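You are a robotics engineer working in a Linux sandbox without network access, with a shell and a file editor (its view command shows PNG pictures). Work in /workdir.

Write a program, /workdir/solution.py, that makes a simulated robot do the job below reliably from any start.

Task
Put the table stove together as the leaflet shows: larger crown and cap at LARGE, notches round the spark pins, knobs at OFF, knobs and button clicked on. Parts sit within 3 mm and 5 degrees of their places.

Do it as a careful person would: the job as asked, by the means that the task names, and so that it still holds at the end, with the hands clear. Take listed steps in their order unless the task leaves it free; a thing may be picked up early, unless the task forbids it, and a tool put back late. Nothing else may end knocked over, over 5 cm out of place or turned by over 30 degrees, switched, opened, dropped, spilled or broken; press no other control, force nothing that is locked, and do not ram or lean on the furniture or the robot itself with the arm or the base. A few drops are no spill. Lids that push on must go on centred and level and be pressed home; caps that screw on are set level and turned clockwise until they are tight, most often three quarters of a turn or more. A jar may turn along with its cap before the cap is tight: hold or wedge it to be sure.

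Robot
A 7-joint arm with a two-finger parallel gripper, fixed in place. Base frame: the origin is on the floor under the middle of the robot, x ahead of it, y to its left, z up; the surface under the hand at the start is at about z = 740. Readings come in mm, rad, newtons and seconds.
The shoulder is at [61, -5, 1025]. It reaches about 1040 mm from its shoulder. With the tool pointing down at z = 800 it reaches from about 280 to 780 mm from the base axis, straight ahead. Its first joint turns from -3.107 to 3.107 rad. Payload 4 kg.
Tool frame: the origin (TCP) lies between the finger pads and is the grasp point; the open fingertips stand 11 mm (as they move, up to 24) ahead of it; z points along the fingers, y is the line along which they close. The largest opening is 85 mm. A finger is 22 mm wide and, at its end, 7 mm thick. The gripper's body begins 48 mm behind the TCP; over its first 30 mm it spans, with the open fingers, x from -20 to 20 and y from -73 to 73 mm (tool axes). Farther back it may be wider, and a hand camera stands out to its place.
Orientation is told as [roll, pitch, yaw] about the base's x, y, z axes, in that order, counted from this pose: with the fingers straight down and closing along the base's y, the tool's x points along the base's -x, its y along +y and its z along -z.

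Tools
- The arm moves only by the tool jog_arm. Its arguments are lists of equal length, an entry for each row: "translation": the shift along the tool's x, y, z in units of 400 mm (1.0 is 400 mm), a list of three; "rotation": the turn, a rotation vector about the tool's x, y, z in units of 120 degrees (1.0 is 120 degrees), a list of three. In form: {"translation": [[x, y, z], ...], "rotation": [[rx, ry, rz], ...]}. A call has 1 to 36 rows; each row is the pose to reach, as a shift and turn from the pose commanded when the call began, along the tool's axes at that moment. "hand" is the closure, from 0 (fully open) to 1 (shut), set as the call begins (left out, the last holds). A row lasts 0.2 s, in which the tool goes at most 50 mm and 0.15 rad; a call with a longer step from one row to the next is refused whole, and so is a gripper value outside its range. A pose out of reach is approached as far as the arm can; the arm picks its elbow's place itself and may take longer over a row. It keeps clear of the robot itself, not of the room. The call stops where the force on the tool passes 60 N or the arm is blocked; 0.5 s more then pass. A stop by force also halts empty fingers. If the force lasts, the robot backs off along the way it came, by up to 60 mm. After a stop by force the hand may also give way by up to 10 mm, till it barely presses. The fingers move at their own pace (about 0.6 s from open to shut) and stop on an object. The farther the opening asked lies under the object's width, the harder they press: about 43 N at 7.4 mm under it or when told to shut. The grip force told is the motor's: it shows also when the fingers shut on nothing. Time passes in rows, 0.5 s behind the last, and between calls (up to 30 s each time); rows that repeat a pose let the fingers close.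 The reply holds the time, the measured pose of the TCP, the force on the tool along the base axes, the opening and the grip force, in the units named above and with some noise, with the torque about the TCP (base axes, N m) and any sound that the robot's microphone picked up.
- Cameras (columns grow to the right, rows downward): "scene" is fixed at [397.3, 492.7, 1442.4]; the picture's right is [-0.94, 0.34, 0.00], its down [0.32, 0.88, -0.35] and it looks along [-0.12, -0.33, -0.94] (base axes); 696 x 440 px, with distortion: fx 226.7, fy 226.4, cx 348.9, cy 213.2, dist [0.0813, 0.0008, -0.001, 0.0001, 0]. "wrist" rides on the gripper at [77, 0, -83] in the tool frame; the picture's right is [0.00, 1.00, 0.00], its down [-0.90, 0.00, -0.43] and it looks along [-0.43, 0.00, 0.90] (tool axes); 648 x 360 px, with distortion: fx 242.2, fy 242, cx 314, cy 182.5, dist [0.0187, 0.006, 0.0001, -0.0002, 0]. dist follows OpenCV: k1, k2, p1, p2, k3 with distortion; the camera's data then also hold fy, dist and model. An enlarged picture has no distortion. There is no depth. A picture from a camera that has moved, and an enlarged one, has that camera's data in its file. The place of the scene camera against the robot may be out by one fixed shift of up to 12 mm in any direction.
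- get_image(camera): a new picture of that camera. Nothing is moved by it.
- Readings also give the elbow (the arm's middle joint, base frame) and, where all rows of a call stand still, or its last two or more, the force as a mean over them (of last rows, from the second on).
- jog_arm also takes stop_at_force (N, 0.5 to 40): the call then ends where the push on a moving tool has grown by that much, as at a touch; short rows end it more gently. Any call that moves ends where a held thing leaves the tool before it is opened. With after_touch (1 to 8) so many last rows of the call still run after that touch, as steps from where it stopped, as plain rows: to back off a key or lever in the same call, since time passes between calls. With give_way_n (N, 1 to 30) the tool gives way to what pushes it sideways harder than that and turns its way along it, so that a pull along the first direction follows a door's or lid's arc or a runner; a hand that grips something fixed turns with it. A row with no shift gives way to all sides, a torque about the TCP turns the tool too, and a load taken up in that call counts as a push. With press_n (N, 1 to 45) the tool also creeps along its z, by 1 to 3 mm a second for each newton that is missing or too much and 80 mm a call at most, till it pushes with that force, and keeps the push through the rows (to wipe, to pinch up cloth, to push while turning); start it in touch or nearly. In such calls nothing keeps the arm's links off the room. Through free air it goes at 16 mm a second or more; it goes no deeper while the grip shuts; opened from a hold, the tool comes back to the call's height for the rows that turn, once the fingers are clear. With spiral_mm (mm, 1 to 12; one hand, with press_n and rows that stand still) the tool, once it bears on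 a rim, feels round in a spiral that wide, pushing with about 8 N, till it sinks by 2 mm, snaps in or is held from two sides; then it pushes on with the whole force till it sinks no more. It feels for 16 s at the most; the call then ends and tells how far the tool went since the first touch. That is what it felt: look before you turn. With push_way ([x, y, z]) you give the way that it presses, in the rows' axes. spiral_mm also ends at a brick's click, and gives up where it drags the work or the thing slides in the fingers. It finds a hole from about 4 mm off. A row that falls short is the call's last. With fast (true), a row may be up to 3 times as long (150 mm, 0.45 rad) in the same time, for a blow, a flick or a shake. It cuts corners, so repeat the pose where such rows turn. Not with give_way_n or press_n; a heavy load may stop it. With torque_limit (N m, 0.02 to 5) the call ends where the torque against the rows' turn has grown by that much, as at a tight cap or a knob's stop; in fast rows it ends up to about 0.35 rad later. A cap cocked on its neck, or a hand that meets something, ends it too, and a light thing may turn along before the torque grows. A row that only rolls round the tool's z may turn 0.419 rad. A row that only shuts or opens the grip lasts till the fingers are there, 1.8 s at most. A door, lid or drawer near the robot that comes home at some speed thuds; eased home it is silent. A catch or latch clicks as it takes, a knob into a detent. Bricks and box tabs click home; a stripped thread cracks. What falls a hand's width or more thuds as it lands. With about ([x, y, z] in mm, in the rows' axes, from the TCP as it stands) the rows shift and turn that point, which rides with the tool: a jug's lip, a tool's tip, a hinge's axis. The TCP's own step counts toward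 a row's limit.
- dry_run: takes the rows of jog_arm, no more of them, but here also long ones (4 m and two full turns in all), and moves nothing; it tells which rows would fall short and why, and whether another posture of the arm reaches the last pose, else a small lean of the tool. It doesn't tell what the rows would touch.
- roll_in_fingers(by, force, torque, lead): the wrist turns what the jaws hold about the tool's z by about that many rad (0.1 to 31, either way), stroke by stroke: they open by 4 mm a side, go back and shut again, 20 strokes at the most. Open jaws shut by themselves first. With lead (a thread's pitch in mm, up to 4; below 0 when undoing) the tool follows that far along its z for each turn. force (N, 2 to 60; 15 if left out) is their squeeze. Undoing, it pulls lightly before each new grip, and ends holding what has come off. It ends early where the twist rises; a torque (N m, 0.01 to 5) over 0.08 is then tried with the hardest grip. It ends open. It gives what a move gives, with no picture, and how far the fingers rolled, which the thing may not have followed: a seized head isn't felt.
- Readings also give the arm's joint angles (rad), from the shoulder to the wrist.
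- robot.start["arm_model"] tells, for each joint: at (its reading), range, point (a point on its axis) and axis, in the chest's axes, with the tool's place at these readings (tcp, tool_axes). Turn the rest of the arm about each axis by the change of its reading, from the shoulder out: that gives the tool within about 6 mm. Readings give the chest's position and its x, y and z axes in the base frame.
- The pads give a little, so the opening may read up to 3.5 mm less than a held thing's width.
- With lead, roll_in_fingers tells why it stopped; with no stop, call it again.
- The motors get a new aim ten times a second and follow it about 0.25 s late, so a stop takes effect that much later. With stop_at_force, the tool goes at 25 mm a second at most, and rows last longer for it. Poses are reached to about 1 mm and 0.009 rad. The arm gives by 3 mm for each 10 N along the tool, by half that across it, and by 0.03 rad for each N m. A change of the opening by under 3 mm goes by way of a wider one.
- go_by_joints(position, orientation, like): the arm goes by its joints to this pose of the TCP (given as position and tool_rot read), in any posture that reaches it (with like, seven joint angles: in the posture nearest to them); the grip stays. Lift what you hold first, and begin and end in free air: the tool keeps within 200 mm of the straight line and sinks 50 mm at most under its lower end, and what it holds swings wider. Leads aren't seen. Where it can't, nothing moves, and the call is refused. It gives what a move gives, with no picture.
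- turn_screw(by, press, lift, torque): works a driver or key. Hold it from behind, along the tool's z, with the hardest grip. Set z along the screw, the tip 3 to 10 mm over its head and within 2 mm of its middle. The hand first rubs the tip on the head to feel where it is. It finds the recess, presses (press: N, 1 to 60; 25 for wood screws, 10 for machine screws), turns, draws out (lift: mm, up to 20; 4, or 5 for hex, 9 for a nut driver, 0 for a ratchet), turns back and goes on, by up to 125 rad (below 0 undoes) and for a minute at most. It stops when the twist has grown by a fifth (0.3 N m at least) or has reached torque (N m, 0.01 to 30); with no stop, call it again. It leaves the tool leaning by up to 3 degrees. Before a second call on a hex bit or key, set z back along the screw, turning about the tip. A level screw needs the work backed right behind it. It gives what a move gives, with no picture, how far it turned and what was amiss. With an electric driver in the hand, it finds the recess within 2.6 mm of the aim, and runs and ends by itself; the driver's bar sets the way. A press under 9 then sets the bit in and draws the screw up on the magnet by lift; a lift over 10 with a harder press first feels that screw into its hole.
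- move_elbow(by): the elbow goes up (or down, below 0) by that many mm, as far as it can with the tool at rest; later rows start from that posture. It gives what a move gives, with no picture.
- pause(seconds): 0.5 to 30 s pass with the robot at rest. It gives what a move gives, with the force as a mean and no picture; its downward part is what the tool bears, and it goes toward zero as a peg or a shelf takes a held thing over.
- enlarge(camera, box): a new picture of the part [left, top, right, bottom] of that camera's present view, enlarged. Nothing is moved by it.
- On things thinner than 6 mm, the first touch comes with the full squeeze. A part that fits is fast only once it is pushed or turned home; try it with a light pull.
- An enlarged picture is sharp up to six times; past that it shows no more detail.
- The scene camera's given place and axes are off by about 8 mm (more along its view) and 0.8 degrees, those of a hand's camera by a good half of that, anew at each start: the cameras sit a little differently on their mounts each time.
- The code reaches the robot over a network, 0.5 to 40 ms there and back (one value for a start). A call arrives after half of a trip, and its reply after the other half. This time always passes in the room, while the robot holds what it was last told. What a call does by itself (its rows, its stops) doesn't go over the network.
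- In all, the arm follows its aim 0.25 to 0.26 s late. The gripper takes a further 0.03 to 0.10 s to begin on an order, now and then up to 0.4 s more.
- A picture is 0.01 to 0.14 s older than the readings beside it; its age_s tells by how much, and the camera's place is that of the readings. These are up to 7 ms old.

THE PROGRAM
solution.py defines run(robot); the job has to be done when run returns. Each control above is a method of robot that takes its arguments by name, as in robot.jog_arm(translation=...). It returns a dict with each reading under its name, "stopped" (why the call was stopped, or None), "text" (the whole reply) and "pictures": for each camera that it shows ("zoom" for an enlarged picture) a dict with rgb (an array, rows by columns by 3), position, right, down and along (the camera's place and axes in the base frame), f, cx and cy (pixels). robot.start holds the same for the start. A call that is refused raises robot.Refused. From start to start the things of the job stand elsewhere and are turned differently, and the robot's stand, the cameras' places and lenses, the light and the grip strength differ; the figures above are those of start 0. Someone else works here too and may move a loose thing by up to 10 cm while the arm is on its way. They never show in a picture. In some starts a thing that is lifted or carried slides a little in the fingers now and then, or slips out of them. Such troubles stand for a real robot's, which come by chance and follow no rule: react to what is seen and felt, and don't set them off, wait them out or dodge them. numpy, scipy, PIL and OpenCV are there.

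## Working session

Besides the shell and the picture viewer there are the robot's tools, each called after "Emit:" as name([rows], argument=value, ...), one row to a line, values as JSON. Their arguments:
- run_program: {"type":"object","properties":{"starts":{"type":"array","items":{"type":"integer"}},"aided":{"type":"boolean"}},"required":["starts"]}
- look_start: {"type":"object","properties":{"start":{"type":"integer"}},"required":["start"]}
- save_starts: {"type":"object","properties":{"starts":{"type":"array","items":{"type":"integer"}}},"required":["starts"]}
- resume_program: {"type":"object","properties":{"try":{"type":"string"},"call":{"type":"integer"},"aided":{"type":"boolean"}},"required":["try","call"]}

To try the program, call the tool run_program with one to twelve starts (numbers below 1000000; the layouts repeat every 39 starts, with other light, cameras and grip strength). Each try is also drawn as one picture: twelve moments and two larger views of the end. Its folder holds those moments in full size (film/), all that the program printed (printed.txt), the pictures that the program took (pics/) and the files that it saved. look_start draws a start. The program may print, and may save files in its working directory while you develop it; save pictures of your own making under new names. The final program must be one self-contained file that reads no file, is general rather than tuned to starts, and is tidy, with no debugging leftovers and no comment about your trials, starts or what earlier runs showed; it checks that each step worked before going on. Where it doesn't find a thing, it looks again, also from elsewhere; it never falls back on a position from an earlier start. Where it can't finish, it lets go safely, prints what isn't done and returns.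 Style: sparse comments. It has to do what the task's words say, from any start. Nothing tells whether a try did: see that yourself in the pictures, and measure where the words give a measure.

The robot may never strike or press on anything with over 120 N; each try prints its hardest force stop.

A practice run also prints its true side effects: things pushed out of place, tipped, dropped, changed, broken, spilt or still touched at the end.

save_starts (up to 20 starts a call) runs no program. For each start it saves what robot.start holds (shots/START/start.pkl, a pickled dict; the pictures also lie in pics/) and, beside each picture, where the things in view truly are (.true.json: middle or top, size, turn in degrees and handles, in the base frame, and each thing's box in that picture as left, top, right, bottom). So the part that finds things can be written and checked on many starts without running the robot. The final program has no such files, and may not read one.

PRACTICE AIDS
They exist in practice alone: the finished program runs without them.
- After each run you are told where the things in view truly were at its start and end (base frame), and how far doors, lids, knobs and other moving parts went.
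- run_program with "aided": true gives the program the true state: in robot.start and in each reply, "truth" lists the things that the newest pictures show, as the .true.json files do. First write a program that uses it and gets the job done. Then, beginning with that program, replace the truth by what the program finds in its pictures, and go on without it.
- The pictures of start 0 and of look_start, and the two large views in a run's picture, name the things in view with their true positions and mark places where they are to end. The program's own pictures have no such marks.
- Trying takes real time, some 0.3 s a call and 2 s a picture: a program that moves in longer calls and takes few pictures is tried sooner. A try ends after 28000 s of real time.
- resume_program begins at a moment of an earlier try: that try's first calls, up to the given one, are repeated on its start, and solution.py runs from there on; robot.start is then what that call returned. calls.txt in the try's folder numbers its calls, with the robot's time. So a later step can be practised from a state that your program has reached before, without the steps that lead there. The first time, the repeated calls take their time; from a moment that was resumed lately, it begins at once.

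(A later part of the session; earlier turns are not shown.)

```bash
cd /workdir; cat src/g_fit.py; cat src/x_dev.py
```

```text
# ---------------------------------------------------------------- handling

HOVER = 34.0
SQUEEZE = 13.0          # an opening this far under a part's width gives the hardest grip
ATTEMPTS = 10


class Load:
    """A part in the fingers: its pose in the tool frame, and that pose as the camera saw it."""

    def __init__(self, move, in_tool):
        self.move, self.kind, self.shape, self.width = move, move.part.kind, move.part.shape, move.hold.width
        self.axes = np.linalg.inv(move.hold.tool @ in_tool) @ move.hold.axes
        self.goal = move.target @ np.linalg.inv(move.source) @ move.part.pose
        self.in_tool, self.seen, self.swell = in_tool, in_tool, None

    @property
    def tool(self):
        return np.linalg.inv(self.in_tool)

    def corners(self):
        return carry(self.in_tool, self.shape.corners)

    def fit(self, view, guess, slack, search):
        fit = Fit(self.shape, view.tool @ guess, [view], slack, search, self.swell, self.axes)
        fit.in_tool = np.linalg.inv(view.tool) @ fit.pose
        return fit

    def refit(self, view, lifted=True):
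        """The part's pose after it may have slid down, turned or swung between the pads."""
        sway, swing, spin = self.kind.sway, self.kind.swing, 0.05 * bool(self.kind.period)
        fits = [self.fit(view, self.seen, [3, 0.3, 3, sway, angle, spin], 4) for angle in (0, swing)]
        fits.append(self.fit(view, self.seen, [1, 0.3, 1, 0.01, 0, spin / 2], 1.5))
        if lifted and max(fit.score for fit in fits) < 0.5:
            fits += [self.fit(view, np.linalg.inv(view.tool) @ raised(view.tool @ self.seen, -drop),
                              [4, 0.3, 4, sway, 2 * swing, spin], 7) for drop in (0, 5, 10)]
        return plainest([fit for fit in fits if fit.sight >= 0.6 * fits[2].sight])


class Fitter:
    """Takes the parts one by one and seats them."""

    def __init__(self, robot):
        self.arm = Arm(robot)
        self.scout = Scout(self.arm)
        self.eye = self.scout.eye
        self.load = None

    @property
    def world(self):
        return self.scout.world

    def rise(self, height):
        self.arm.line(within_reach(raised(self.arm.aim, height)), pace=15)

    def holding(self):
        return self.load is not None and self.arm.opening > self.load.width - 3

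    def check_grip(self):
        if not self.holding():
            raise Trouble(f'the {self.load.kind.name} slipped out of the fingers')

    def clicked(self):
        return [sound for sound in self.arm.sounds if sound in ('snap', 'pop')][-1:] == ['snap']

    def view_load(self, load):
        return self.eye.picture(carry(self.arm.pose, load.corners()), 6)

    def measure(self, part):
        """Measures the part from one more place. Where it seems to rest level, it is taken to."""
        kind, view = part.kind, self.eye.picture(part.corners())
        spin = 0.05 * bool(kind.period)
        free = Fit(part.shape, part.pose, [*part.views, view], [2, 2, 4, 0.05, 0.05, spin], 2.5)
        fits = [free if part.toppled else Fit(kind.shape, free.pose, [view], [1, 1, 0, 0, 0, spin], 1.5)]
        for rest in {self.world.floor(part.place) + perch for perch in (0, kind.perch)}:
            if abs(free.pose[2, 3] - rest) < 3 and lean(free.pose) < 2.5 / kind.radius:
                level = shift(*free.pose[:2, 3], rest) @ turn(z=heading(free.pose))
                fits.insert(0, Fit(kind.shape, level, [view], [2, 2, 0.2, 0, 0, spin], 2))
        fit = plainest(fits, 0.15)
        if fit.score < kind.plain:
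            raise Trouble(f'the {kind.name} has moved')
        part.pose = fit.pose

    def approach(self, move):
        """Goes over the part and returns the move, planned anew if the part lies otherwise than it seemed."""
        part = move.part
        for _ in range(3):
            seemed = part.pose
            self.arm.grip(move.opening)
            self.scout.travel(raised(move.source, 50))
            self.measure(part)
            if size(difference(seemed, part.pose)) < 4.5:
                move.source = part.pose @ np.linalg.inv(seemed) @ move.source
                return move
            move = self.world.plan(part, move.goals)
            if move is None:
                break
        raise Trouble(f'the {part.kind.name} does not lie as it seemed')

    def pick(self, move):
        move = self.approach(move)
        arm, part, kind = self.arm, move.part, move.part.kind
        arm.line(raised(move.source, 45), rest=1)
        arm.line(move.source, pace=5, stop_at_force=4)
        if arm.pose[2, 3] > move.source[2, 3] + 2.5:
            self.world.snags.append(move.source)
            raise Trouble(f'something is in the way at the {kind.name}')
        arm.grip(move.hold.width - SQUEEZE)
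        load = Load(move, np.linalg.inv(arm.pose) @ part.pose)
        view = self.view_load(load)
        fit = load.fit(view, load.in_tool, [0.5, 2, 0.3, kind.sway, 0.005, 0.05 * bool(kind.period)], 3)
        if abs(arm.opening - load.width) > 2.5 or fit.score < kind.plain - 0.1:
            arm.grip(move.opening)
            raise Trouble(f'the {kind.name} is not between the fingers')
        load.in_tool, load.seen, load.swell = fit.in_tool, fit.in_tool, fit.swell
        load.seen = load.refit(view, lifted=False).in_tool
        self.load = load
        self.world.forget(part)

    def check_load(self):
        """Measures the load anew. It has slid if it is neither as it looked nor as it was taken."""
        self.check_grip()
        load = self.load
        fit = load.refit(self.view_load(load))
        change = min((difference(before, fit.in_tool) for before in (load.seen, load.in_tool)), key=size)
        if fit.score > 0.35 and size(change) > 1:
            load.in_tool, load.seen = load.in_tool @ step(change), fit.in_tool

    def bring(self, goal):
        """Carries the load over the goal and lowers it till it touches."""
        arm, load = self.arm, self.load
        self.rise(30)
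        self.check_grip()
        self.scout.travel(raised(goal @ load.tool, HOVER), load.corners())
        self.check_load()
        tool = goal @ load.tool
        arm.line(raised(tool, HOVER - 4), rest=1)
        arm.line(raised(tool, min(0, load.move.hold.short - 2.5)), pace=3, stop_at_force=6)
        self.check_grip()

    def work_home(self, goal):
        """Presses and rubs the load into its seat; returns whether it got there."""
        arm, load = self.arm, self.load

        def proud():
            return (arm.pose @ load.in_tool)[2, 3] - goal[2, 3]

        if proud() > 1.5:
            self.check_load()
        if 1.5 < proud() < 4:
            arm.press(8)
        if 2.2 < proud() < 12:
            arm.press(12, rows=4, spiral_mm=3)
        if load.kind.clicks and proud() < 4:
            for force in (14, 22, 32):
                arm.press(force)
                if self.clicked():
                    break
        arm.ease_off()
        return proud() < 3 and (self.clicked() or not load.kind.clicks)

    def let_go(self):
        self.arm.grip(self.load.move.opening)
        self.load = None
        self.rise(45)

    def is_seated(self, seat):
        """Whether a picture shows a part sitting true in the seat."""
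        kind, view = seat.kind, self.eye.picture(seat.corners())
        fits = (Fit(face, seat.pose, [view], [1.5, 1.5, 0, 0, 0, 0.1 * bool(kind.period)], 3) for face in kind.faces())
        return any(fit.score > kind.plain and kind.tone(view, fit.pose) >= 0.8 * kind.contrast
                   and length(fit.change[:2]) < 2.8 and abs(fit.change[5]) < 0.06
                   and lean(kind.turned_as_seen(view, fit.pose)) < TOPPLED for fit in fits)

    def put_down(self, goal):
        self.bring(goal)
        self.world.loose.append(Part(self.load.kind, self.arm.pose @ self.load.in_tool))
        self.let_go()

    def set_aside(self):
        """Puts the load down where there is room, or else where it came from."""
        world, load = self.world, self.load
        spots = world.free_spots(Part(load.kind, self.arm.pose @ load.in_tool))
        cost, tool = world.best_tool([raised(spot, 2) for spot in spots], load, load.move.opening)
        self.put_down((tool if cost < math.inf else load.move.source) @ load.in_tool)

    def make_way(self, part, most):
        """Moves the part to a free spot if that costs less than most; returns whether it did."""
        move = self.world.plan(part, self.world.free_spots(part))
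        if move is None or move.cost >= most:
            return False
        self.pick(move)
        self.put_down(self.load.goal)
        return True

    def drag(self, part):
        """Draws the part along under the shut fingers to where it can be gripped."""
        arm = self.arm
        self.world.forget(part)
        found = self.world.plan_drag(part)
        self.world.loose.append(part)
        if found is None:
            raise Trouble(f'the {part.kind.name} cannot be gripped where it lies')
        tool, way = found
        arm.grip(0)
        self.scout.travel(raised(tool, 25))
        if arm.line(raised(tool, -0.7 * part.kind.height), pace=3, stop_at_force=3):
            raise Trouble(f'the {part.kind.name} has moved')
        arm.press(5, rows=15, way=way[:3, 3])
        part.pose = way @ part.pose
        self.rise(30)

    def free(self, part):
        """Moves one of the neighbours that may keep the fingers from the part, or else the part."""
        others = [other for other in self.world.loose if other is not part
                  and part.apart(other.pose) < part.kind.radius + other.kind.radius + 25]
        for other in sorted(others, key=lambda other: part.apart(other.pose) - other.kind.radius):
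            other = self.scout.sight(other)
            if other is None or self.make_way(other, math.inf):
                return
        self.drag(part)

    def fill(self, seat):
        """Seats a part, or does what has to be done before it can be."""
        world, kind = self.world, seat.kind
        part = self.scout.locate(seat)
        home = world.seat_of(part)
        if home and not kind.clicks:
            world.forget(part)
            world.filled.append(home)
            return
        move = None if part.toppled else world.plan(part, turned([seat.pose], kind.turns()))
        cost = move.cost if move else math.inf
        if cost > 45 and self.make_way(part, cost - 25):
            return
        if move is None:
            self.free(part)
            return
        self.pick(move)
        goal = self.load.goal
        for _ in range(3):
            self.arm.sounds.clear()
            self.bring(goal)
            if self.work_home(goal):
                break
        else:
            raise Trouble(f'the {kind.name} does not go home')
        self.let_go()
        if not self.is_seated(seat) or kind.clicks and not self.clicked():
            raise Trouble(f'the {kind.name} does not sit right')
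        world.filled.append(seat)

    def recover(self, kind):
        """Frees the hand after a trouble, or else looks at what has changed under it."""
        if self.holding():
            self.set_aside()
            if not self.world.filled:
                self.scout.get_bearings()       # the bare stove may have been moved
            return
        lost, self.load = self.load, None
        self.rise(20)
        self.scout.search(lost.kind if lost else kind, self.arm.pose[:3, 3])
        if lost and self.world.misses(lost.kind):
            self.scout.search(lost.kind, lost.move.part.place)

    def fill_next(self):
        """Keeps at it till one more seat is filled."""
        done, troubled = len(self.world.filled), False
        kind = self.world.free_seats()[0].kind
        for _ in range(ATTEMPTS):
            try:
                if troubled:
                    self.recover(kind)
                troubled = False
                self.fill(self.world.free_seats()[0])
            except Trouble as trouble:
                print(f'Trying again: {trouble}.')
                troubled = True
            if len(self.world.filled) > done:
                return
        raise Stuck(f'the {kind.name} could not be seated')

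    def assemble(self):
        while self.world.free_seats():
            self.fill_next()

    def inspect(self):
        """Looks once more at the parts that lie on top, and notes the seats that are not right."""
        for seat in list(self.world.filled):
            if not seat.kind.covered:
                self.scout.look_at(seat.place, 200 + seat.kind.radius)
                if not self.is_seated(seat):
                    self.world.filled.remove(seat)

    def step_back(self):
        self.scout.look_at(self.world.stove[:3, 3], 350)

    def work(self):
        for stage in (self.scout.get_bearings, self.assemble, self.inspect, self.assemble, self.step_back):
            try:
                stage()
            except Trouble as trouble:
                print(f'Trying again: {trouble}.')
                self.rise(50)
                stage()

    def withdraw(self):
        """Puts down what is held and lifts the hand clear."""
        if self.holding():
            try:
                self.set_aside()
            except (Trouble, self.arm.robot.Refused):
                self.arm.line(raised(self.arm.aim, -200), pace=5, stop_at_force=5)
                self.let_go()
        self.rise(100)


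def run(robot):
    fitter = Fitter(robot)
    try:
        fitter.work()
        print('The stove is put together.')
    except (Stuck, Trouble, robot.Refused) as reason:
        fitter.withdraw()
        left = [seat.kind.name for seat in fitter.world.free_seats()] if fitter.world else ['all parts']
        print(f'Stopped: {reason}. Not in place: {", ".join(left) or "nothing"}.')

import sys, os, time, pickle
np.set_printoptions(precision=2, suppress=True, linewidth=200)
CALLS = [0]; TRUTH = []; LOG = open('log.txt', 'w'); _print = print; SHOTS = []
def log(*a): _print(*a, file=LOG, flush=True)
def print(*a): _print(*a); log('>>>', *a)
def six(d): return np.r_[d[:3], np.degrees(d[3:6])].round(1)
def log_calls(robot):
    def hook(name, fn):
        def g(**kw):
            CALLS[0] += 1
            r = fn(**kw)
            if 'truth' in r: TRUTH[:] = r['truth']
            if name in ('get_image', 'enlarge'): return r
            a = {k: (len(v) if k == 'translation' else v) for k, v in kw.items() if k not in ('rotation', 'like', 'orientation', 'position', 'push_way')}
            log(' ', CALLS[0], name[:3], a, *[np.array(r[k]) for k in ('position', 'joint angles', 'contact_force', 'opening', 'grip_force', 'heard') if k in r], (r.get('stopped') or '')[:60],
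                  *[l[:200] for l in r['text'].split('\n') if 'reach' in l or 'short' in l or 'touch' in l or 'spiral' in l or 'sank' in l])
            return r
        return g
    for name in ('jog_arm', 'get_image', 'enlarge', 'go_by_joints', 'move_elbow', 'pause', 'dry_run'):
        setattr(robot, name, hook(name, getattr(robot, name)))
def overlay(v, shape, pose, label):
    im = v.rgb[..., ::-1].copy()
    e = v.clear != cv2.erode(v.clear, np.ones((2, 2))); im[e] = (255, 120, 0)
    for u in shape.edges(v, pose)[1]: cv2.circle(im, tuple((u * 16).astype(int).tolist()), 9, (0, 255, 0), -1, cv2.LINE_AA, 4)
    cv2.putText(im, label, (4, 16), 0, 0.55, (0, 255, 255), 1); return im
_Fit = Fit
class Fit(_Fit):
    def __init__(self, shape, guess, views, *a, **k):
        super().__init__(shape, guess, views, *a, **k)
        f = sys._getframe(1); names = []
        while f and len(names) < 7: names.append(f.f_code.co_name); f = f.f_back
        if 'recognise_stray' in names or 'stray_hints' in names or 'hints' in names or 'ring_sightings' in names or 'large_side' in names: return
        kind = next((q for q in KINDS if q.shape is shape or q.toppled is shape), None) or (next((g.f_locals['kind'] for g in (sys._getframe(j) for j in (1, 2, 3)) if g.f_code.co_name == 'is_seated'), None) if 'is_seated' in names else None)
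        if kind is None or names[0] == 'recognise': return
        report(self, kind, views, '<'.join([n for n in names if n[0] != '<' and n not in ('fit', 'refit', 'refine')][:2]))
def report(self, kind, views, who):
        shape = kind.shape_at(self.pose)
        t = min((t for t in TRUTH if 'size' in t and t['name'].split()[-1] == kind.name.split()[-1]), key=lambda t: length(self.pose[:3, 3] - t['centre']), default=None)
        tr = '' if t is None else f"TRUE d={np.r_[(carry(self.pose,[0,0,kind.height/2]) - t['centre'])].round(1)} yaw {math.degrees(wrap(heading(self.pose) - math.radians(t['yaw'] + 90 * (kind is KNOB)), kind.period or 1e-6)):.0f} tilt {t['tilt']}"
        log(CALLS[0], who, kind.name, f'score {self.score:.2f} sight {self.sight:.2f} swell {self.swell:.1f}', six(self.change), self.pose[:3, 3].round(1), f'lean {math.degrees(lean(self.pose)):.1f}', tr)
        cv2.imwrite(f'f{CALLS[0]:04d}_{who.split("<")[0]}.jpg', overlay(views[-1], shape, self.pose, f'{CALLS[0]} {who} {self.score:.2f}'))
def after(cls, name, fn):
    old = getattr(cls, name)
    def g(self, *a, **k):
        before = getattr(getattr(self, 'load', None), 'in_tool', None)
        r = old(self, *a, **k); fn(self, r, before, *a); return r
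    setattr(cls, name, g)
after(Kind, 'recognise_stray', lambda s, r, b, views, guess: report(r, s, views, 'stray%d' % len(views)))
after(Fitter, 'check_load', lambda s, r, b: log('slide', s.load.kind.name, six(difference(b, s.load.in_tool)), s.arm.opening))
after(Fitter, 'bring', lambda s, r, b, goal: log('down', s.load.kind.name, six(difference(goal, s.arm.pose @ s.load.in_tool)), bool(s.arm.stopped), s.arm.force))
after(Fitter, 'work_home', lambda s, r, b, goal: log('home', s.load.kind.name, r, six(difference(goal, s.arm.pose @ s.load.in_tool)), s.arm.sounds))
after(Fitter, 'is_seated', lambda s, r, b, seat: log('seated' if r else '>>> UNSEATED', seat.kind.name))
after(Scout, 'untwist', lambda s, r, b: log('>>> untwist', CALLS[0]))
after(Fitter, 'drag', lambda s, r, b, part: log('>>> dragged', part.kind.name, part.place))
after(Fitter, 'put_down', lambda s, r, b, goal: log('>>> put down leaning', round(math.degrees(lean(s.world.loose[-1].pose))), 'call', CALLS[0]))
after(Fitter, 'set_aside', lambda s, r, b: log('>>> aside'))
after(Scout, 'search', lambda s, r, b, kind, *a: log('>>> search', kind.name, 'stray' if r else 'misses' if s.world.misses(kind) else 'level'))
after(World, 'seat_of', lambda s, r, b, part: r and log('>>> in its seat', part.kind.name))
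_run = run
def run(robot):
    log_calls(robot)
    _run(robot)
    log('cpu', time.process_time(), 'calls', CALLS[0])
```

```bash
cd /workdir; sed -n 85,215p runs/035_start135/log.txt | cut -c1-260
```

```text
seated drip pan
  79 jog {'translation': 11} [234.  586.3 878.7] [ 1.14  0.76 -0.26  1.33  0.23  0.91 -0.15] [-0.2  0.8 -0.1] 16.9 0.0 
80 recognise<examine large crown score 1.00 sight 1.00 swell -0.2 [-0.7  0.1 -0.   0.4  2.7  0. ] [252.7 645.3 743.9] lean 0.1 
  81 jog {'translation': 4, 'hand': 0.1941176470588235} [234.3 586.2 879. ] [ 1.14  0.76 -0.26  1.33  0.23  0.91 -0.15] [ 0.5 -0.2 -0.9] 68.7 0.1 
  82 jog {'translation': 13} [252.5 645.9 822.9] [ 1.29  1.09  0.05  0.76 -0.04  1.3  -1.26] [ 0.5  0.7 -0.1] 68.7 0.1 
83 measure<approach large crown score 0.97 sight 1.00 swell -0.1 [-0.2  0.1 -0.1  0.1  0.2  0. ] [252.9 645.2 743.8] lean 0.1 
83 measure<approach large crown score 0.95 sight 1.00 swell -0.0 [-0.  0. -0. -0. -0. -0.] [252.9 645.2 743.8] lean 0.1 
83 measure<approach large crown score 0.95 sight 1.00 swell -0.0 [ 0.1 -0.   0.   0.   0.  -0. ] [252.9 645.2 743.7] lean 0.0 
  84 jog {'translation': 2} [252.6 645.2 818.6] [ 1.29  1.09  0.04  0.79 -0.04  1.27 -1.26] [-0.6  0.4  0.6] 68.7 0.1 
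  85 jog {'translation': 10, 'stop_at_force': 4} [253.9 646.1 780.1] [ 1.29  1.12  0.04  0.83 -0.04  1.18 -1.26] [ 0.  -0.4  0.5] 68.7 0.1 stopped in row 10: the force on the tool changed by as much 
>>> Trying again: something is in the way at the large crown.
  86 jog {'translation': 2} [253.5 645.2 800. ] [ 1.29  1.11  0.04  0.8  -0.04  1.23 -1.26] [-0.3  0.  -0.4] 68.7 0.1 
  87 jog {'translation': 14} [235.2 587.1 958.7] [ 1.16  0.69 -0.24  1.19  0.18  1.13 -0.12] [0.6 0.  0.6] 68.7 0.1 
89 recognise<examine large crown score 1.00 sight 1.00 swell -0.1 [ 0.   0.   0.4 -0.1 -0.   0.4] [238.8 672.6 743.9] lean 0.2 
>>> search large crown level
  90 jog {'translation': 4} [222.9 612.3 878.8] [ 1.19  0.81 -0.23  1.23  0.21  0.96 -0.13] [0.4 0.9 0.6] 68.7 0.1 
91 recognise<examine large crown score 1.00 sight 1.00 swell -0.1 [-0.8  0.1  0.   0.4  3.  -0. ] [238.7 672.5 743.8] lean 0.3 
  92 jog {'translation': 4, 'hand': 0.1941176470588235} [222.9 612.2 878.9] [ 1.19  0.81 -0.23  1.23  0.2   0.96 -0.13] [ 0.5 -0.9 -0.3] 68.7 0.0 
  93 jog {'translation': 17} [239.1 671.9 822.9] [ 1.33  1.17  0.1   0.58 -0.1   1.4  -1.56] [-0.4  0.   0.6] 68.7 0.0 
94 measure<approach large crown score 0.98 sight 1.00 swell -0.1 [-0.2 -0.2  0.1 -0.   0.2 -0. ] [238.9 672.7 743.9] lean 0.1 
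94 measure<approach large crown score 0.96 sight 1.00 swell -0.0 [-0. -0.  0. -0.  0. -0.] [238.9 672.7 743.9] lean 0.1 
94 measure<approach large crown score 0.96 sight 1.00 swell -0.0 [-0.   0.   0.2 -0.  -0.  -0. ] [238.9 672.7 743.9] lean 0.0 
  95 jog {'translation': 2} [238.4 672.6 819.3] [ 1.34  1.16  0.1   0.61 -0.1   1.37 -1.57] [-0.4 -0.2 -0.3] 68.7 0.0 
  96 jog {'translation': 10, 'stop_at_force': 4} [238.5 672.5 773.4] [ 1.34  1.21  0.1   0.65 -0.1   1.28 -1.56] [-0.4  1.2 -0.1] 68.7 0.1 
  97 jog {'translation': 4, 'hand': 0.4882352941176471} [238.5 672.5 773.6] [ 1.34  1.21  0.1   0.65 -0.1   1.29 -1.56] [ 0.  -1.   1.3] 56.3 38.0 
98 pick<fill large crown score 0.93 sight 0.74 swell 0.1 [ 0.8 -0.4  0.2  0.2  0.1 -0. ] [239.4 672.8 743.9] lean 0.2 
98 pick<fill large crown score 0.92 sight 0.74 swell 0.1 [ 0.  0.  0.  0. -0. -0.] [239.4 672.8 744. ] lean 0.2 
98 pick<fill large crown score 0.92 sight 0.74 swell 0.1 [ 0.1  0.   0.1  0.  -0.   0. ] [239.4 672.8 744. ] lean 0.2 
98 pick<fill large crown score 0.92 sight 0.74 swell 0.1 [ 0.  0.  0.  0. -0. -0.] [239.4 672.8 744. ] lean 0.2 
  99 jog {'translation': 3} [238.6 672.2 803.6] [ 1.34  1.18  0.1   0.62 -0.1   1.34 -1.56] [-0.5  0.  -1.4] 56.3 37.6 
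  100 jog {'translation': 11} [301.6 433.1 866.1] [ 1.03  0.63 -0.04  1.59  0.04  0.93 -0.78] [ 0.7  0.6 -0.6] 56.3 37.4 
101 check_load<g large crown score 0.93 sight 0.74 swell 0.1 [-0. -0.  0. -0. -0. -0.] [302.1 433.7 836.2] lean 0.2 
101 check_load<g large crown score 0.93 sight 0.74 swell 0.1 [-0. -0.  0. -0. -0. -0.] [302.1 433.7 836.2] lean 0.2 
101 check_load<g large crown score 0.93 sight 0.74 swell 0.1 [-0. -0.  0. -0. -0. -0.] [302.1 433.7 836.1] lean 0.2 
slide large crown [ 0.  0.  0. -0.  0. -0.] 56.3
  102 jog {'translation': 2} [302.3 434.3 862. ] [ 1.03  0.64 -0.04  1.59  0.04  0.92 -0.79] [ 0.6  0.2 -0.2] 56.3 37.8 
  103 jog {'translation': 11, 'stop_at_force': 6} [302.4 433.9 832.4] [ 1.03  0.68 -0.04  1.62  0.04  0.84 -0.79] [-0.3 -0.9  4.6] 56.3 38.2 
down large crown [-0.4  0.2  0.   0.   0.  -0.1] False [-0.3 -0.9  4.6]
home large crown True [-0.4  0.2  0.   0.   0.  -0.1] []
  104 jog {'translation': 4, 'hand': 0.1941176470588235} [302.4 433.8 832.5] [ 1.03  0.68 -0.04  1.62  0.04  0.84 -0.79] [-0.4  0.1  0. ] 69.3 0.1 
  105 jog {'translation': 3} [302.  433.8 875.1] [ 1.03  0.62 -0.05  1.58  0.04  0.95 -0.78] [-0.3  0.6  0.1] 69.3 0.1 
106 is_seated<g large crown score 0.94 sight 1.00 swell -0.0 [-0.6 -0.5 -0.   0.   0.  -0.1] [303.1 434.8 802.9] lean 0.0 
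seated large crown
  107 jog {'translation': 14} [673.7 271.9 870.8] [ 0.39  0.89 -0.07  1.05  0.07  1.03 -0.04] [0.2 0.5 0.5] 69.3 0.0 
108 recognise<examine small crown score 0.99 sight 1.00 swell -0.1 [-0.1  0.   0.2  0.1  0.2 -0. ] [730.3 296.4 739.8] lean 0.3 
  109 jog {'translation': 4, 'hand': 0.28823529411764703} [673.7 271.9 870.8] [ 0.39  0.89 -0.07  1.05  0.07  1.03 -0.04] [-1.2  0.5  0.4] 60.7 0.0 
  110 jog {'translation': 21} [721.2 290.2 881.9] [ 0.4   1.21  0.19  0.3  -0.27  1.59 -1.98] [0.2 0.  0.3] 60.7 0.1 
  111 jog {'translation': 6} [729.  294.6 820.7] [ 0.42  1.18  0.21  0.59 -0.31  1.29 -2.29] [ 0.1 -0.1 -0.2] 60.7 0.1 
112 measure<approach small crown score 0.99 sight 1.00 swell -0.0 [-0.1 -0.5 -0.2  0.  -0.2  0. ] [730.6 296.  739.5] lean 0.1 
112 measure<approach small crown score 0.99 sight 1.00 swell 0.1 [-0. -0. -0. -0. -0. -0.] [730.6 296.  739.5] lean 0.1 
112 measure<approach small crown score 0.99 sight 1.00 swell 0.1 [-0.1 -0.  -0.3 -0.   0.  -0. ] [730.6 295.9 739.7] lean 0.0 
  113 jog {'translation': 2} [729.3 292.6 815.2] [ 0.42  1.18  0.21  0.6  -0.31  1.28 -2.28] [ 0.1 -0.1  0.8] 60.7 0.1 
  114 jog {'translation': 9, 'stop_at_force': 4} [728.8 293.2 770. ] [ 0.42  1.23  0.2   0.64 -0.32  1.19 -2.26] [-1.   0.   0.8] 60.7 0.0 
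  115 jog {'translation': 4, 'hand': 0.5823529411764705} [728.9 293.2 770.5] [ 0.42  1.22  0.2   0.64 -0.32  1.19 -2.26] [0.4 0.2 0.1] 49.5 37.6 
116 pick<fill small crown score 0.90 sight 0.78 swell 0.2 [ 0.4 -0.6  0.3 -0.6  0.1  0.1] [729.8 296.3 739.9] lean 0.7 
116 pick<fill small crown score 0.89 sight 0.77 swell 0.2 [ 0.1 -0.   0.1 -0.  -0.   0. ] [729.8 296.2 740. ] lean 0.7 
116 pick<fill small crown score 0.89 sight 0.77 swell 0.2 [ 0.1 -0.   0.1 -0.  -0.   0. ] [729.7 296.2 740. ] lean 0.7 
116 pick<fill small crown score 0.89 sight 0.77 swell 0.2 [ 0.1 -0.   0.1 -0.  -0.   0. ] [729.8 296.2 740. ] lean 0.7 
  117 jog {'translation': 2} [729.1 294.  801.4] [ 0.42  1.19  0.21  0.61 -0.32  1.25 -2.28] [-1.  -0.3 -0.2] 49.5 37.7 
  118 jog {'translation': 23} [546.1 289.5 883.4] [ 0.42  0.85 -0.17  1.11  0.06  1.32 -0.49] [-0.2 -0.3  0.1] 48.9 38.0 
  119 jog {'translation': 11} [467.3 287.3 867.5] [ 0.44  0.75 -0.36  1.41  0.29  1.18  0.14] [ 0.4  0.9 -0.3] 48.9 37.9 
120 check_load<g small crown score 0.91 sight 0.76 swell 0.2 [ 0.1  0.  -0.1  0.1  0.  -7.3] [465.2 285.3 836.6] lean 0.0 
120 check_load<g small crown score 0.91 sight 0.76 swell 0.2 [ 0.   0.  -0.1  0.1  0.  -7.3] [465.2 285.2 836.6] lean 0.0 
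120 check_load<g small crown score 0.40 sight 0.76 swell 0.2 [ 0.1 -0.  -0.2  0.1 -0.  -2.5] [465.2 285.2 836.6] lean 0.0 
slide small crown [-0.2 -0.  -0.1 -0.1 -0.  -7.3] 48.9
  121 jog {'translation': 3} [467.1 287.3 863.4] [ 0.43  0.76 -0.38  1.42  0.33  1.17  0.24] [ 0.3 -1.  -0.1] 48.9 36.9 
  122 jog {'translation': 11, 'stop_at_force': 6} [466.7 288.  841.6] [ 0.44  0.79 -0.37  1.45  0.34  1.11  0.23] [-0.1  0.6  0. ] 48.9 38.1 stopped in row 10: the force on the tool changed by as much 
down small crown [-0.2 -0.2  8.1 -0.1 -0.  -0.1] True [-0.1  0.6  0. ]
123 check_load<g small crown score 0.53 sight 0.75 swell 0.2 [ 0.9  0.6 -0.   0.   0.  -0.5] [464.7 287.  811. ] lean 0.1 
123 check_load<g small crown score 0.93 sight 0.77 swell 0.2 [-0.3 -0.   0.  -0.7  2.7  0.5] [464.4 285.2 811.1] lean 2.7 
123 check_load<g small crown score 0.53 sight 0.75 swell 0.2 [ 0.8  0.6 -0.2  0.1  0.  -0.5] [464.6 286.9 810.9] lean 0.2 
slide small crown [ 0.7  0.3  0.   1.1 -2.5  0.5] 48.9
  124 jog {'translation': 4, 'press_n': 12, 'spiral_mm': 3} [468.4 291.7 836.9] [ 0.48  0.84 -0.35  1.36  0.34  1.21  0.21] [ 0.  -0.2 -0.1] 48.3 38.0 stopped in row 4: it sank and bears again, or is held from t the tool went since the first touch: [1.8, 3.8, 
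home small crown False [-1.3 -0.9  3.7  1.6 -6.4 -0.7] []
  125 jog {'translation': 2} [468.3 291.7 866.2] [ 0.47  0.8  -0.35  1.32  0.32  1.28  0.23] [ 0.5 -0.6 -0.4] 48.3 38.0 
  126 jog {'translation': 2} [466.7 287.2 867.6] [ 0.41  0.73 -0.38  1.46  0.31  1.11  0.25] [ 0.8  0.3 -0.3] 48.3 37.9 
127 check_load<g small crown score 0.44 sight 0.74 swell 0.2 [ 0.5  0.1 -1.6 -0.3  0.   1. ] [465.3 286.5 834.9] lean 0.5 
127 check_load<g small crown score 0.91 sight 0.74 swell 0.2 [-0.6 -0.1  0.5 -0.9  6.6  1.1] [464.4 284.6 837.1] lean 6.8 
127 check_load<g small crown score 0.28 sight 0.75 swell 0.2 [-0.2  0.2 -0.8 -0.4  0.  -1.4] [464.8 286.  835.7] lean 0.6 
slide small crown [ 1.6  0.5  0.5  2.  -6.3  1.1] 48.3
  128 jog {'translation': 2} [466.  285.9 863.1] [ 0.34  0.67 -0.41  1.6   0.28  0.92  0.27] [ 0.6 -0.2 -0.2] 48.3 37.7 
  129 jog {'translation': 11, 'stop_at_force': 6} [464.8 287.1 839.9] [ 0.35  0.7  -0.4   1.62  0.3   0.87  0.25] [0.  0.3 0.1] 48.3 38.2 stopped in row 11: the force on the tool changed by as much 
down small crown [-0.8 -1.8  6.6  0.1  0.3  0. ] True [0.  0.3 0.1]
130 check_load<g small crown score 0.90 sight 0.74 swell 0.2 [ 0.  -0.   0.  -0.1  0.   0. ] [463.9 287.5 809.5] lean 0.3 
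130 check_load<g small crown score 0.91 sight 0.74 swell 0.2 [-0.  -0.   0.  -0.1  0.   0. ] [463.9 287.4 809.5] lean 0.3 
130 check_load<g small crown score 0.90 sight 0.74 swell 0.2 [ 0.  -0.   0.  -0.1  0.   0. ] [463.9 287.5 809.5] lean 0.3 
slide small crown [ 0. -0.  0.  0.  0.  0.] 48.3
  131 jog {'translation': 4, 'press_n': 12, 'spiral_mm': 3} [463.4 284.8 840. ] [ 0.34  0.68 -0.39  1.66  0.29  0.81  0.24] [-0.1  0.6 -0.8] 48.3 37.7 stopped in row 4: it sank and bears again, or is held from t the tool went since the first touch: [-1.2, -2.0
home small crown False [ 1.1 -1.3  6.7 -0.1  1.8 -1.2] []
  132 jog {'translation': 3} [463.4 283.9 870.8] [ 0.33  0.64 -0.41  1.63  0.27  0.89  0.26] [-0.4  0.7 -0.1] 48.3 37.6 
  133 jog {'translation': 2} [465.8 285.8 867.4] [ 0.35  0.66 -0.41  1.59  0.28  0.94  0.27] [ 0.4 -0.6 -0.8] 48.3 37.8 
134 check_load<g small crown score 0.87 sight 0.74 swell 0.2 [ 0.  -0.   0.  -0.1  0.   0. ] [465.3 286.  837.2] lean 0.3 
134 check_load<g small crown score 0.87 sight 0.74 swell 0.2 [-0.  -0.   0.  -0.1  0.   0. ] [465.3 286.  837.2] lean 0.3 
134 check_load<g small crown score 0.87 sight 0.74 swell 0.2 [ 0.  -0.   0.  -0.1  0.   0. ] [465.3 286.  837.2] lean 0.3 
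slide small crown [ 0. -0.  0.  0.  0.  0.] 48.3
  135 jog {'translation': 2} [465.8 285.3 863.4] [ 0.35  0.67 -0.4   1.6   0.28  0.93  0.27] [ 0.5  0.2 -0.7] 48.3 37.8 
  136 jog {'translation': 11, 'stop_at_force': 6} [465.8 285.2 842.5] [ 0.35  0.7  -0.39  1.62  0.3   0.88  0.26] [-0.9 -0.1  0.9] 48.3 38.1 stopped in row 9: the force on the tool changed by as much a
down small crown [0.1 0.3 9.2 0.2 0.  0. ] True [-0.9 -0.1  0.9]
137 check_load<g small crown score 0.90 sight 0.74 swell 0.2 [ 0.1  0.   0.1 -0.   0.   0. ] [465.5 285.3 811.9] lean 0.3 
137 check_load<g small crown score 0.91 sight 0.74 swell 0.2 [ 0.  -0.   0.  -0.1  0.1  0. ] [465.5 285.2 811.8] lean 0.3 
137 check_load<g small crown score 0.90 sight 0.74 swell 0.2 [ 0.1 -0.   0.1 -0.1  0.   0. ] [465.5 285.3 811.9] lean 0.3 
slide small crown [ 0. -0.  0.  0.  0.  0.] 48.3
  138 jog {'translation': 4, 'press_n': 12, 'spiral_mm': 3} [465.  284.8 833.3] [ 0.36  0.7  -0.37  1.65  0.28  0.82  0.2 ] [ 0.8 -0.2  0.4] 48.3 37.6 stopped in row 4: it sank and bears again, or is held from t the tool went since the first touch: [-0.9, -0.5
home small crown True [ 0.3 -0.2  0.  -0.2  1.1 -4.3] []
  139 jog {'translation': 4, 'hand': 0.28823529411764703} [465.  284.8 833.3] [ 0.36  0.7  -0.37  1.66  0.28  0.82  0.2 ] [-0.2  0.1  0.2] 60.7 0.0 
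  140 jog {'translation': 3} [464.9 284.9 878. ] [ 0.34  0.63 -0.39  1.61  0.25  0.93  0.22] [ 0.  -0.7  0. ] 60.7 0.3 
141 is_seated<g small crown score 0.95 sight 1.00 swell 0.1 [ 0.9 -0.6  0.   0.  -0.  -4. ] [464.5 285.3 802.9] lean 0.0 
>>> UNSEATED small crown
>>> Trying again: the small crown does not sit right.
  142 jog {'translation': 2} [465.  284.7 898.4] [ 0.34  0.6  -0.4   1.58  0.23  0.98  0.23] [ 0.7  0.2 -0.7] 60.7 0.1 
  143 jog {'translation': 5} [ 414.4  249.5 1009.6] [ 0.33  0.24 -0.36  1.74  0.11  1.   -0.1 ] [-0.2 -0.4  0.9] 60.7 0.0 
145 stray1 small crown score 0.93 sight 1.00 swell -0.1 [ 0.2  0.2 -0.   0.6 -0.5 -0. ] [464.8 285.7 802.9] lean 1.2 
146 stray1 small crown score 0.93 sight 1.00 swell -0.1 [ 0.1 -0.2  0.  -0.5 -0.4 -0. ] [465.  285.6 802.9] lean 1.3 
147 stray1 small crown score 0.50 sight 1.00 swell 0.0 [-0.1  0.2  0.2  0.2 -0.1  0.3] [305.8 431.5 820.1] lean 72.8 
148 stray1 small crown score 0.49 sight 1.00 swell 0.0 [ 0.1 -0.1 -0.1 -0.1  0.   0. ] [305.9 431.4 820.4] lean 72.9 
149 stray1 small crown score 0.35 sight 1.00 swell 0.0 [ 0.2  0.1  0.1 -0.1 -0.1  0. ] [329.5 473.8 820.1] lean 135.2 
150 stray1 small crown score 0.31 sight 1.00 swell 0.0 [-0.  -0.1 -0.1 -0.1  0.  -0.4] [292.4 449.6 785.4] lean 57.0 
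151 stray1 small crown score 0.63 sight 1.00 swell 0.0 [-0.1  0.1  0.   0.   0.  -0. ] [524.  136.6 756.5] lean 110.5 
152 stray1 small crown score 0.22 sight 1.00 swell 0.0 [-0.1 -0.1  0.  -0.4  0.  -0.1] [662.1 133.6 766.5] lean 62.5 
  153 jog {'translation': 4} [414.5 250.7 932.8] [ 0.35  0.34 -0.33  1.88  0.16  0.78 -0.15] [-0.1 -0.2 -0.6] 60.7 0.0 
  155 jog {'translation': 12} [464.8 287.2 947.3] [ 0.5   0.69 -0.47  1.31  0.5   1.43  0.68] [-0.3 -0.1 -0.3] 60.7 0.0 
  157 jog {'translation': 19} [466.2 285.1 947.5] [ 0.41  0.65 -0.12  1.29 -0.15  1.37 -0.87] [-0.5  0.7 -0.6] 60.7 0.0 
  158 jog {'translation': 2} [466.  285.3 947.3] [ 0.41  0.64 -0.1   1.32 -0.17  1.35 -0.93] [ 0.4 -0.7 -0.8] 60.7 0.1 
159 stray3 small crown score 0.96 sight 1.00 swell -0.1 [-0. -0. -0. -0.  0.  0.] [464.7 285.3 802.9] lean 0.0 
>>> search small crown stray
  160 jog {'translation': 11} [414.2 249.2 933.4] [ 0.37  0.33 -0.31  1.89  0.14  0.77 -0.13] [ 0.2 -0.4 -0.1] 60.7 0.0 
  162 jog {'translation': 12} [464.6 285.7 946.8] [ 0.51  0.68 -0.45  1.32  0.48  1.42  0.7 ] [ 0.  -0.2  0.4] 60.7 0.0 
  164 jog {'translation': 19} [465.5 284.6 947. ] [ 0.44  0.65 -0.07  1.3  -0.18  1.38 -0.84] [ 0.  -0.7 -0.3] 60.7 0.0 
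  165 jog {'translation': 2} [465.3 284.9 947.1] [ 0.44  0.64 -0.05  1.32 -0.2   1.35 -0.91] [ 0.2  0.6 -0.1] 60.7 0.0 
166 stray3 small crown score 0.96 sight 1.00 swell -0.0 [-0. -0. -0. -0.  0.  0.] [464.6 285.3 802.8] lean 0.1 
  167 jog {'translation': 4, 'hand': 0.28823529411764703} [465.3 284.9 947.2] [ 0.44  0.64 -0.05  1.32 -0.2   1.35 -0.91] [ 0.  -0.6 -0.3] 60.7 0.1 
```

```bash
cd /workdir; sed -n 108,200p runs/035_start140/log.txt | cut -c1-240; ls runs/035_start140 | head -20
```

```text
  108 jog {'translation': 19} [453.8 135.8 938.2] [ 0.52  0.52  0.52  1.63 -0.44  1.3  -0.53] [1.3 0.  0.4] 16.9 0.0 
  109 jog {'translation': 2} [453.5 135.7 937.2] [ 0.53  0.51  0.56  1.66 -0.48  1.29 -0.58] [0.4 0.  0. ] 16.9 0.1 
110 stray3 large crown score 0.40 sight 1.00 swell 0.0 [-0.   0.   0.   0.  -0.  -0.1] [449.9 137.3 802.7] lean 176.0 
  111 jog {'translation': 12} [393.2 119.  926.9] [ 0.67  0.15  0.37  2.15 -0.1   0.68  0.11] [0.9 0.2 1.6] 16.9 0.0 
  113 jog {'translation': 12} [452.5 143.  940.6] [0.65 0.48 0.21 1.64 0.14 1.2  0.93] [ 0.  -0.7  0.4] 16.9 0.0 
  115 jog {'translation': 19} [453.9 137.9 941.7] [ 0.59  0.53  0.63  1.63 -0.49  1.34 -0.48] [-0.9  0.1  0.5] 16.9 0.0 
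  116 jog {'translation': 2} [453.7 137.9 941.6] [ 0.59  0.52  0.65  1.65 -0.51  1.32 -0.55] [0.1 0.3 0.4] 16.9 0.1 
117 stray3 large crown score 0.45 sight 1.00 swell 0.0 [-0.2  0.1 -0.1  0.4  0.6 -0.1] [450.3 137.4 803.9] lean 178.6 
>>> search large crown misses
  118 jog {'translation': 16} [ 513.3 -355.2  959.4] [-0.27  0.64  0.71  1.38 -0.49  1.12  0.37] [0.  0.4 0.4] 16.9 0.1 
121 stray1 large crown score 0.52 sight 0.78 swell 0.0 [ 0.1 -0.  -0.  -0.1 -0.   0.1] [ 605.2 -446.6  799.8] lean 73.6 
  122 jog {'translation': 4} [ 556.7 -406.7  935. ] [-0.38  0.81  0.68  1.13 -0.54  1.19  0.33] [ 1.3 -0.2 -0.2] 16.9 0.1 
  124 jog {'translation': 11} [ 564.7 -464.   940.6] [-0.67  1.06  0.41  0.48 -0.4   1.63  1.27] [ 0.7 -0.1 -0.4] 16.9 0.0 
  126 jog {'translation': 18} [ 610.5 -408.8  940.7] [-0.48  1.07  0.7   0.5  -0.58  1.64 -0.79] [-0.2 -0.4  0.2] 16.9 0.1 
  127 jog {'translation': 3} [ 615.4 -403.5  941.8] [-0.48  1.09  0.72  0.45 -0.59  1.68 -1.01] [0.2 0.3 0.3] 16.9 0.0 
128 stray3 large crown score 0.52 sight 1.00 swell 0.0 [ 0.8  0.1  0.  -0.   0.   0.2] [ 639.9 -452.3  744.4] lean 93.7 
>>> search large crown misses
  129 jog {'translation': 11} [ 277.4 -323.1  958.1] [-0.34  0.21  0.76  2.   -0.22  0.83  0.24] [ 0.4 -0.1  0.3] 16.9 0.1 
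131 stray1 large crown score 0.55 sight 1.00 swell 0.0 [ 0.1 -0.3  0.  -0.  -0.  -0. ] [ 503.1 -320.5  773.6] lean 96.8 
132 stray1 large crown score 0.25 sight 1.00 swell 0.0 [-0.2  0.   0.   0.3  0.3 -0.2] [ 383.7 -263.8  766.8] lean 109.7 
  133 jog {'translation': 7} [ 453.2 -283.7  906.4] [-0.24  0.48  0.56  1.79 -0.38  0.79  0.35] [0.1 0.2 0.1] 16.9 0.0 
  135 jog {'translation': 12} [ 505.1 -318.9  920.9] [-0.33  0.79  0.35  1.15  0.    1.37  1.07] [-0.5  0.3 -0.2] 16.9 0.1 
  137 jog {'translation': 19} [ 502.6 -323.   921.9] [-0.45  0.85  0.67  1.12 -0.66  1.57 -0.55] [-0.6 -0.4  0.1] 16.9 0.0 
  138 jog {'translation': 2} [ 502.1 -323.6  921.6] [-0.45  0.84  0.69  1.15 -0.68  1.55 -0.62] [-0.3  0.1  0.5] 16.9 0.0 
139 stray3 large crown score 0.36 sight 1.00 swell 0.0 [ 0.  -0.1  0.  -0.  -0.  -0.1] [ 513.7 -350.2  789.1] lean 92.6 
>>> search large crown misses
  140 jog {'translation': 18} [304.4  32.2 959.7] [ 0.35  0.2   0.26  2.   -0.04  1.26  0.07] [-0.9 -0.1 -0.3] 16.9 0.0 
142 recognise<examine knob score 0.41 sight 1.00 swell -0.0 [-0.2  0.   0.5  0.7  1.6  1.6] [263.6 315.5 738.8] lean 6.2 
143 stray1 large crown score 0.22 sight 1.00 swell 0.0 [-0.1  0.1 -0.   0.1 -0.   0. ] [237.5  88.3 780. ] lean 135.0 
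144 stray1 large crown score 0.27 sight 1.00 swell 0.0 [ 0.1  0.  -0.   0.   0.  -0. ] [242.7 -35.5 788.2] lean 133.5 
145 stray1 large crown score 0.25 sight 1.00 swell 0.0 [ 0.2  0.1 -0.1  0.4  0.2 -0.1] [234.4  31.8 772.4] lean 107.6 
146 stray1 large crown score 0.42 sight 1.00 swell 0.0 [ 0.  -0.2 -0.   0.   0.   0.2] [ 359.6 -164.1  844.8] lean 136.7 
147 stray1 large crown score 0.26 sight 1.00 swell 0.0 [ 0.1  0.1  0.  -0.  -0.  -0. ] [245.3 107.2 781.1] lean 116.6 
>>> search large crown misses
  148 jog {'translation': 12} [280.4 374.5 958.8] [ 0.92  0.28 -0.15  1.84  0.06  0.85 -0.06] [-0.3  0.2  0.3] 16.9 0.0 
150 stray1 large crown score 0.60 sight 1.00 swell 0.0 [ 0. -0. -0. -0.  0.  0.] [511.7 374.5 777.7] lean 97.0 
151 stray1 large crown score 0.20 sight 1.00 swell 0.0 [ 0.   0.  -0.  -0.   0.   0.2] [402.  236.4 830.2] lean 107.9 
  152 jog {'translation': 7} [465.9 335.8 911.7] [ 0.67  0.53 -0.03  1.62  0.01  0.82 -0.  ] [ 0.7 -0.5  0.4] 16.9 0.0 
  154 jog {'translation': 12} [511.8 376.5 926.1] [ 0.74  0.89 -0.17  0.9   0.36  1.54  0.87] [ 0.1 -0.9 -0.4] 16.9 0.2 
  156 jog {'translation': 19} [513.5 373.3 925.1] [ 0.59  0.9   0.04  0.87 -0.24  1.55 -0.85] [-1.1 -1.4 -0.2] 16.9 0.2 
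  157 jog {'translation': 2} [513.8 372.9 925.1] [ 0.59  0.88  0.05  0.91 -0.27  1.52 -0.92] [1.5 0.2 0.1] 16.9 0.0 
158 stray3 large crown score 0.35 sight 1.00 swell 0.0 [-0.   0.1 -0.  -0.  -0.   0. ] [523.2 403.5 781.6] lean 92.7 
>>> search large crown misses
  159 jog {'translation': 12} [515.7 405.7 958.6] [ 0.68  0.66 -0.09  1.21  0.06  1.1  -0.04] [-0.5 -0.6  0. ] 16.9 0.1 
161 recognise<examine large crown score 0.99 sight 1.00 swell -0.2 [ 0.1 -0.1  0.3 -0.1 -0.2 -0.3] [605.3 321.6 743.9] lean 0.2 
>>> search large crown level
  162 jog {'translation': 6} [553.  290.  878.6] [ 0.51  0.66 -0.04  1.49  0.03  0.82 -0.03] [0.2 0.1 1.1] 16.9 0.1 
163 recognise<examine large crown score 1.00 sight 1.00 swell -0.2 [-1.  -0.1  0.1 -0.4  3.9 -0.1] [605.2 321.8 743.8] lean 0.5 
  164 jog {'translation': 4, 'hand': 0.1941176470588235} [553.1 290.2 879. ] [ 0.51  0.66 -0.04  1.49  0.04  0.82 -0.03] [ 0.8  0.1 -0.3] 68.5 0.1 
  165 jog {'translation': 13} [604.4 320.3 824.3] [ 0.64  0.97  0.27  1.05 -0.25  1.15 -1.16] [ 0.3 -0.7 -0.3] 68.5 0.0 
166 measure<approach large crown score 0.94 sight 1.00 swell -0.2 [-0.3  0.3  0.1  0.2  0.5 -0. ] [605.3 321.4 743.9] lean 0.1 
166 measure<approach large crown score 0.89 sight 1.00 swell -0.1 [-0.  0.  0. -0.  0. -0.] [605.3 321.4 743.9] lean 0.1 
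166 measure<approach large crown score 0.89 sight 1.00 swell -0.1 [ 0.  -0.   0.1  0.   0.  -0. ] [605.3 321.4 743.9] lean 0.0 
  167 jog {'translation': 2} [605.  321.  819.1] [ 0.65  0.98  0.28  1.05 -0.25  1.15 -1.16] [0.3 0.8 0.2] 68.5 0.0 
  168 jog {'translation': 10, 'stop_at_force': 4} [605.2 322.2 773.5] [ 0.65  1.03  0.26  1.07 -0.26  1.06 -1.15] [0.2 0.1 0.6] 68.5 0.0 
  169 jog {'translation': 4, 'hand': 0.4882352941176471} [605.3 322.3 773.6] [ 0.65  1.03  0.26  1.07 -0.26  1.06 -1.15] [0.3 0.7 0. ] 57.6 21.0 
170 pick<fill large crown score 0.89 sight 0.78 swell -0.0 [0.6 0.2 0.  0.6 0.1 0. ] [605.7 321.7 744. ] lean 0.5 
170 pick<fill large crown score 0.89 sight 0.77 swell -0.0 [ 0.  0.  0.  0. -0. -0.] [605.8 321.7 744. ] lean 0.5 
170 pick<fill large crown score 0.89 sight 0.77 swell -0.0 [ 0.   0.   0.1  0.1 -0.  -0. ] [605.8 321.7 744. ] lean 0.5 
170 pick<fill large crown score 0.89 sight 0.77 swell -0.0 [ 0.   0.   0.   0.1 -0.  -0. ] [605.8 321.7 744. ] lean 0.5 
  171 jog {'translation': 3} [606.1 322.4 802.5] [ 0.65  1.    0.27  1.05 -0.25  1.12 -1.16] [ 0.1 -0.5 -1.3] 57.6 21.3 
  172 jog {'translation': 11} [450.5 138.  869. ] [ 0.45  0.47  0.14  1.88 -0.07  0.8  -0.45] [ 0.4  0.5 -0.6] 57.6 20.8 
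173 check_load<g large crown score 0.90 sight 0.78 swell -0.0 [-0.   0.   0.   0.1  0.  -0. ] [451.4 137.8 839.5] lean 0.2 
173 check_load<g large crown score 0.90 sight 0.78 swell -0.0 [-0.   0.  -0.   0.1  0.  -0. ] [451.4 137.8 839.5] lean 0.2 
173 check_load<g large crown score 0.90 sight 0.78 swell -0.0 [-0.   0.   0.   0.1  0.  -0. ] [451.4 137.8 839.5] lean 0.2 
slide large crown [ 0.  0.  0. -0.  0.  0.] 57.6
  174 jog {'translation': 2} [450.9 138.1 863.3] [ 0.45  0.48  0.14  1.89 -0.07  0.78 -0.44] [ 0.6  0.8 -1.1] 57.6 20.3 
  175 jog {'translation': 11, 'stop_at_force': 6} [450.7 138.2 832.4] [ 0.44  0.54  0.13  1.92 -0.08  0.69 -0.44] [ 0.8 -0.7  0.7] 57.6 20.6 stopped in row 11: the force on the tool changed by as much 
down large crown [-0.6 -0.2 -0.3  0.2  0.  -0.1] True [ 0.8 -0.7  0.7]
home large crown True [-0.6 -0.2 -0.3  0.2  0.  -0.1] []
  176 jog {'translation': 4, 'hand': 0.1941176470588235} [449.2 138.3 832.5] [ 0.43  0.54  0.12  1.93 -0.09  0.69 -0.43] [ 0.5 -0.1  0.6] 68.8 0.1 
  177 jog {'translation': 3} [449.5 137.9 876.9] [ 0.44  0.46  0.13  1.88 -0.07  0.81 -0.44] [ 0.6 -0.1 -0.1] 69.3 0.1 
178 is_seated<g large crown score 0.92 sight 1.00 swell -0.1 [-0.1 -0.8 -0.   0.   0.  -0.3] [451.4 137.9 803. ] lean 0.0 
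seated large crown
  179 jog {'translation': 14} [ 619.8 -246.   869.8] [-0.32  0.75  0.18  1.35 -0.17  0.89  0.12] [-0.1  0.3  0.4] 69.3 0.0 
180 recognise<examine small crown score 1.00 sight 1.00 swell -0.2 [-0.  -0.4  0.1 -1.4  0.1 -0. ] [ 676.3 -271.6  740. ] lean 0.2 
  181 jog {'translation': 4, 'hand': 0.28823529411764703} [ 619.8 -245.7  870. ] [-0.32  0.75  0.18  1.35 -0.17  0.89  0.12] [ 0.7  0.7 -0.1] 60.7 0.0 
  182 jog {'translation': 18} [ 668.1 -270.5  882.1] [-0.27  0.99  0.56  0.87 -0.59  1.36 -1.74] [-0.4  0.5 -1. ] 61.5 0.1 
  183 jog {'translation': 4} [ 673.5 -272.7  820.8] [-0.24  1.05  0.59  0.98 -0.69  1.2  -1.85] [-0.2  0.6  0.1] 60.8 0.1 
184 measure<approach small crown score 0.98 sight 1.00 swell -0.2 [-0.6  0.3 -0.2 -0.  -0.1  0. ] [ 675.8 -272.1  739.8] lean 0.2 
184 measure<approach small crown score 0.97 sight 1.00 swell -0.1 [-0.  0.  0. -0.  0. -0.] [ 675.8 -272.1  739.8] lean 0.2 
184 measure<approach small crown score 0.97 sight 1.00 swell -0.1 [ 0.   0.  -0.2  0.   0.   0. ] [ 675.8 -272.1  739.9] lean 0.0 
  185 jog {'translation': 2} [ 673.4 -273.6  816.7] [-0.24  1.05  0.59  1.   -0.69  1.18 -1.85] [ 0.9  0.4 -0.4] 61.0 0.1 
  186 jog {'translation': 10, 'stop_at_force': 4} [ 673.1 -274.4  770.8] [-0.25  1.11  0.56  1.03 -0.71  1.1  -1.81] [-0.6  0.6  0.4] 61.0 0.1 
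  187 jog {'translation': 4, 'hand': 0.5823529411764705} [ 672.7 -274.6  770.8] [-0.25  1.11  0.56  1.03 -0.71  1.1  -1.81] [-0.2 -0.6  2.4] 49.8 20.9 
188 pick<fill small crown score 0.95 sight 0.80 swell 0.0 [ 0.   0.4 -0.   0.9 -0.2 -0. ] [ 676.1 -272.6  740. ] lean 0.8 
188 pick<fill small crown score 0.95 sight 0.80 swell 0.0 [-0.  0. -0.  0. -0. -0.] [ 676.1 -272.6  740. ] lean 0.9 
188 pick<fill small crown score 0.95 sight 0.80 swell 0.0 [ 0.  0.  0.  0. -0. -0.] [ 676.1 -272.6  740. ] lean 0.9 
188 pick<fill small crown score 0.95 sight 0.80 swell 0.0 [-0.  0. -0.  0. -0. -0.] [ 676.1 -272.6  740. ] lean 0.9 
  189 jog {'translation': 3} [ 673.  -274.2  800.6] [-0.25  1.07  0.58  1.01 -0.69  1.15 -1.84] [ 0.3  0.2 -1.3] 49.8 20.6 
  190 jog {'translation': 20} [ 607.9 -216.   883.4] [-0.21  0.81  0.49  1.24 -0.54  1.2  -1.36] [0.9 0.2 0.1] 36.2 0.1 thud stopped in row 9: the held thing left the tool; the commande
>>> Trying again: the arm was stopped on its way: stopped in row 9: the held thing left the tool; the commanded pose is now the measured one.
  191 jog {'translation': 2} [ 608.  -216.6  903.3] [-0.21  0.79  0.5   1.22 -0.53  1.24 -1.38] [ 0.6 -0.4 -0.4] 36.2 0.1 
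calls.txt
f0020_recognise.jpg
f0021_recognise.jpg
f0022_recognise.jpg
f0023_recognise.jpg
f0024_recognise.jpg
f0025_recognise.jpg
f0028_recognise.jpg
f0030_recognise.jpg
f0031_recognise.jpg
f0034_recognise.jpg
f0037_recognise.jpg
f0038_recognise.jpg
f0039_recognise.jpg
f0040_recognise.jpg
f0041_recognise.jpg
f0044_recognise.jpg
f0046_recognise.jpg
f0049_measure.jpg
f0053_pick.jpg
```

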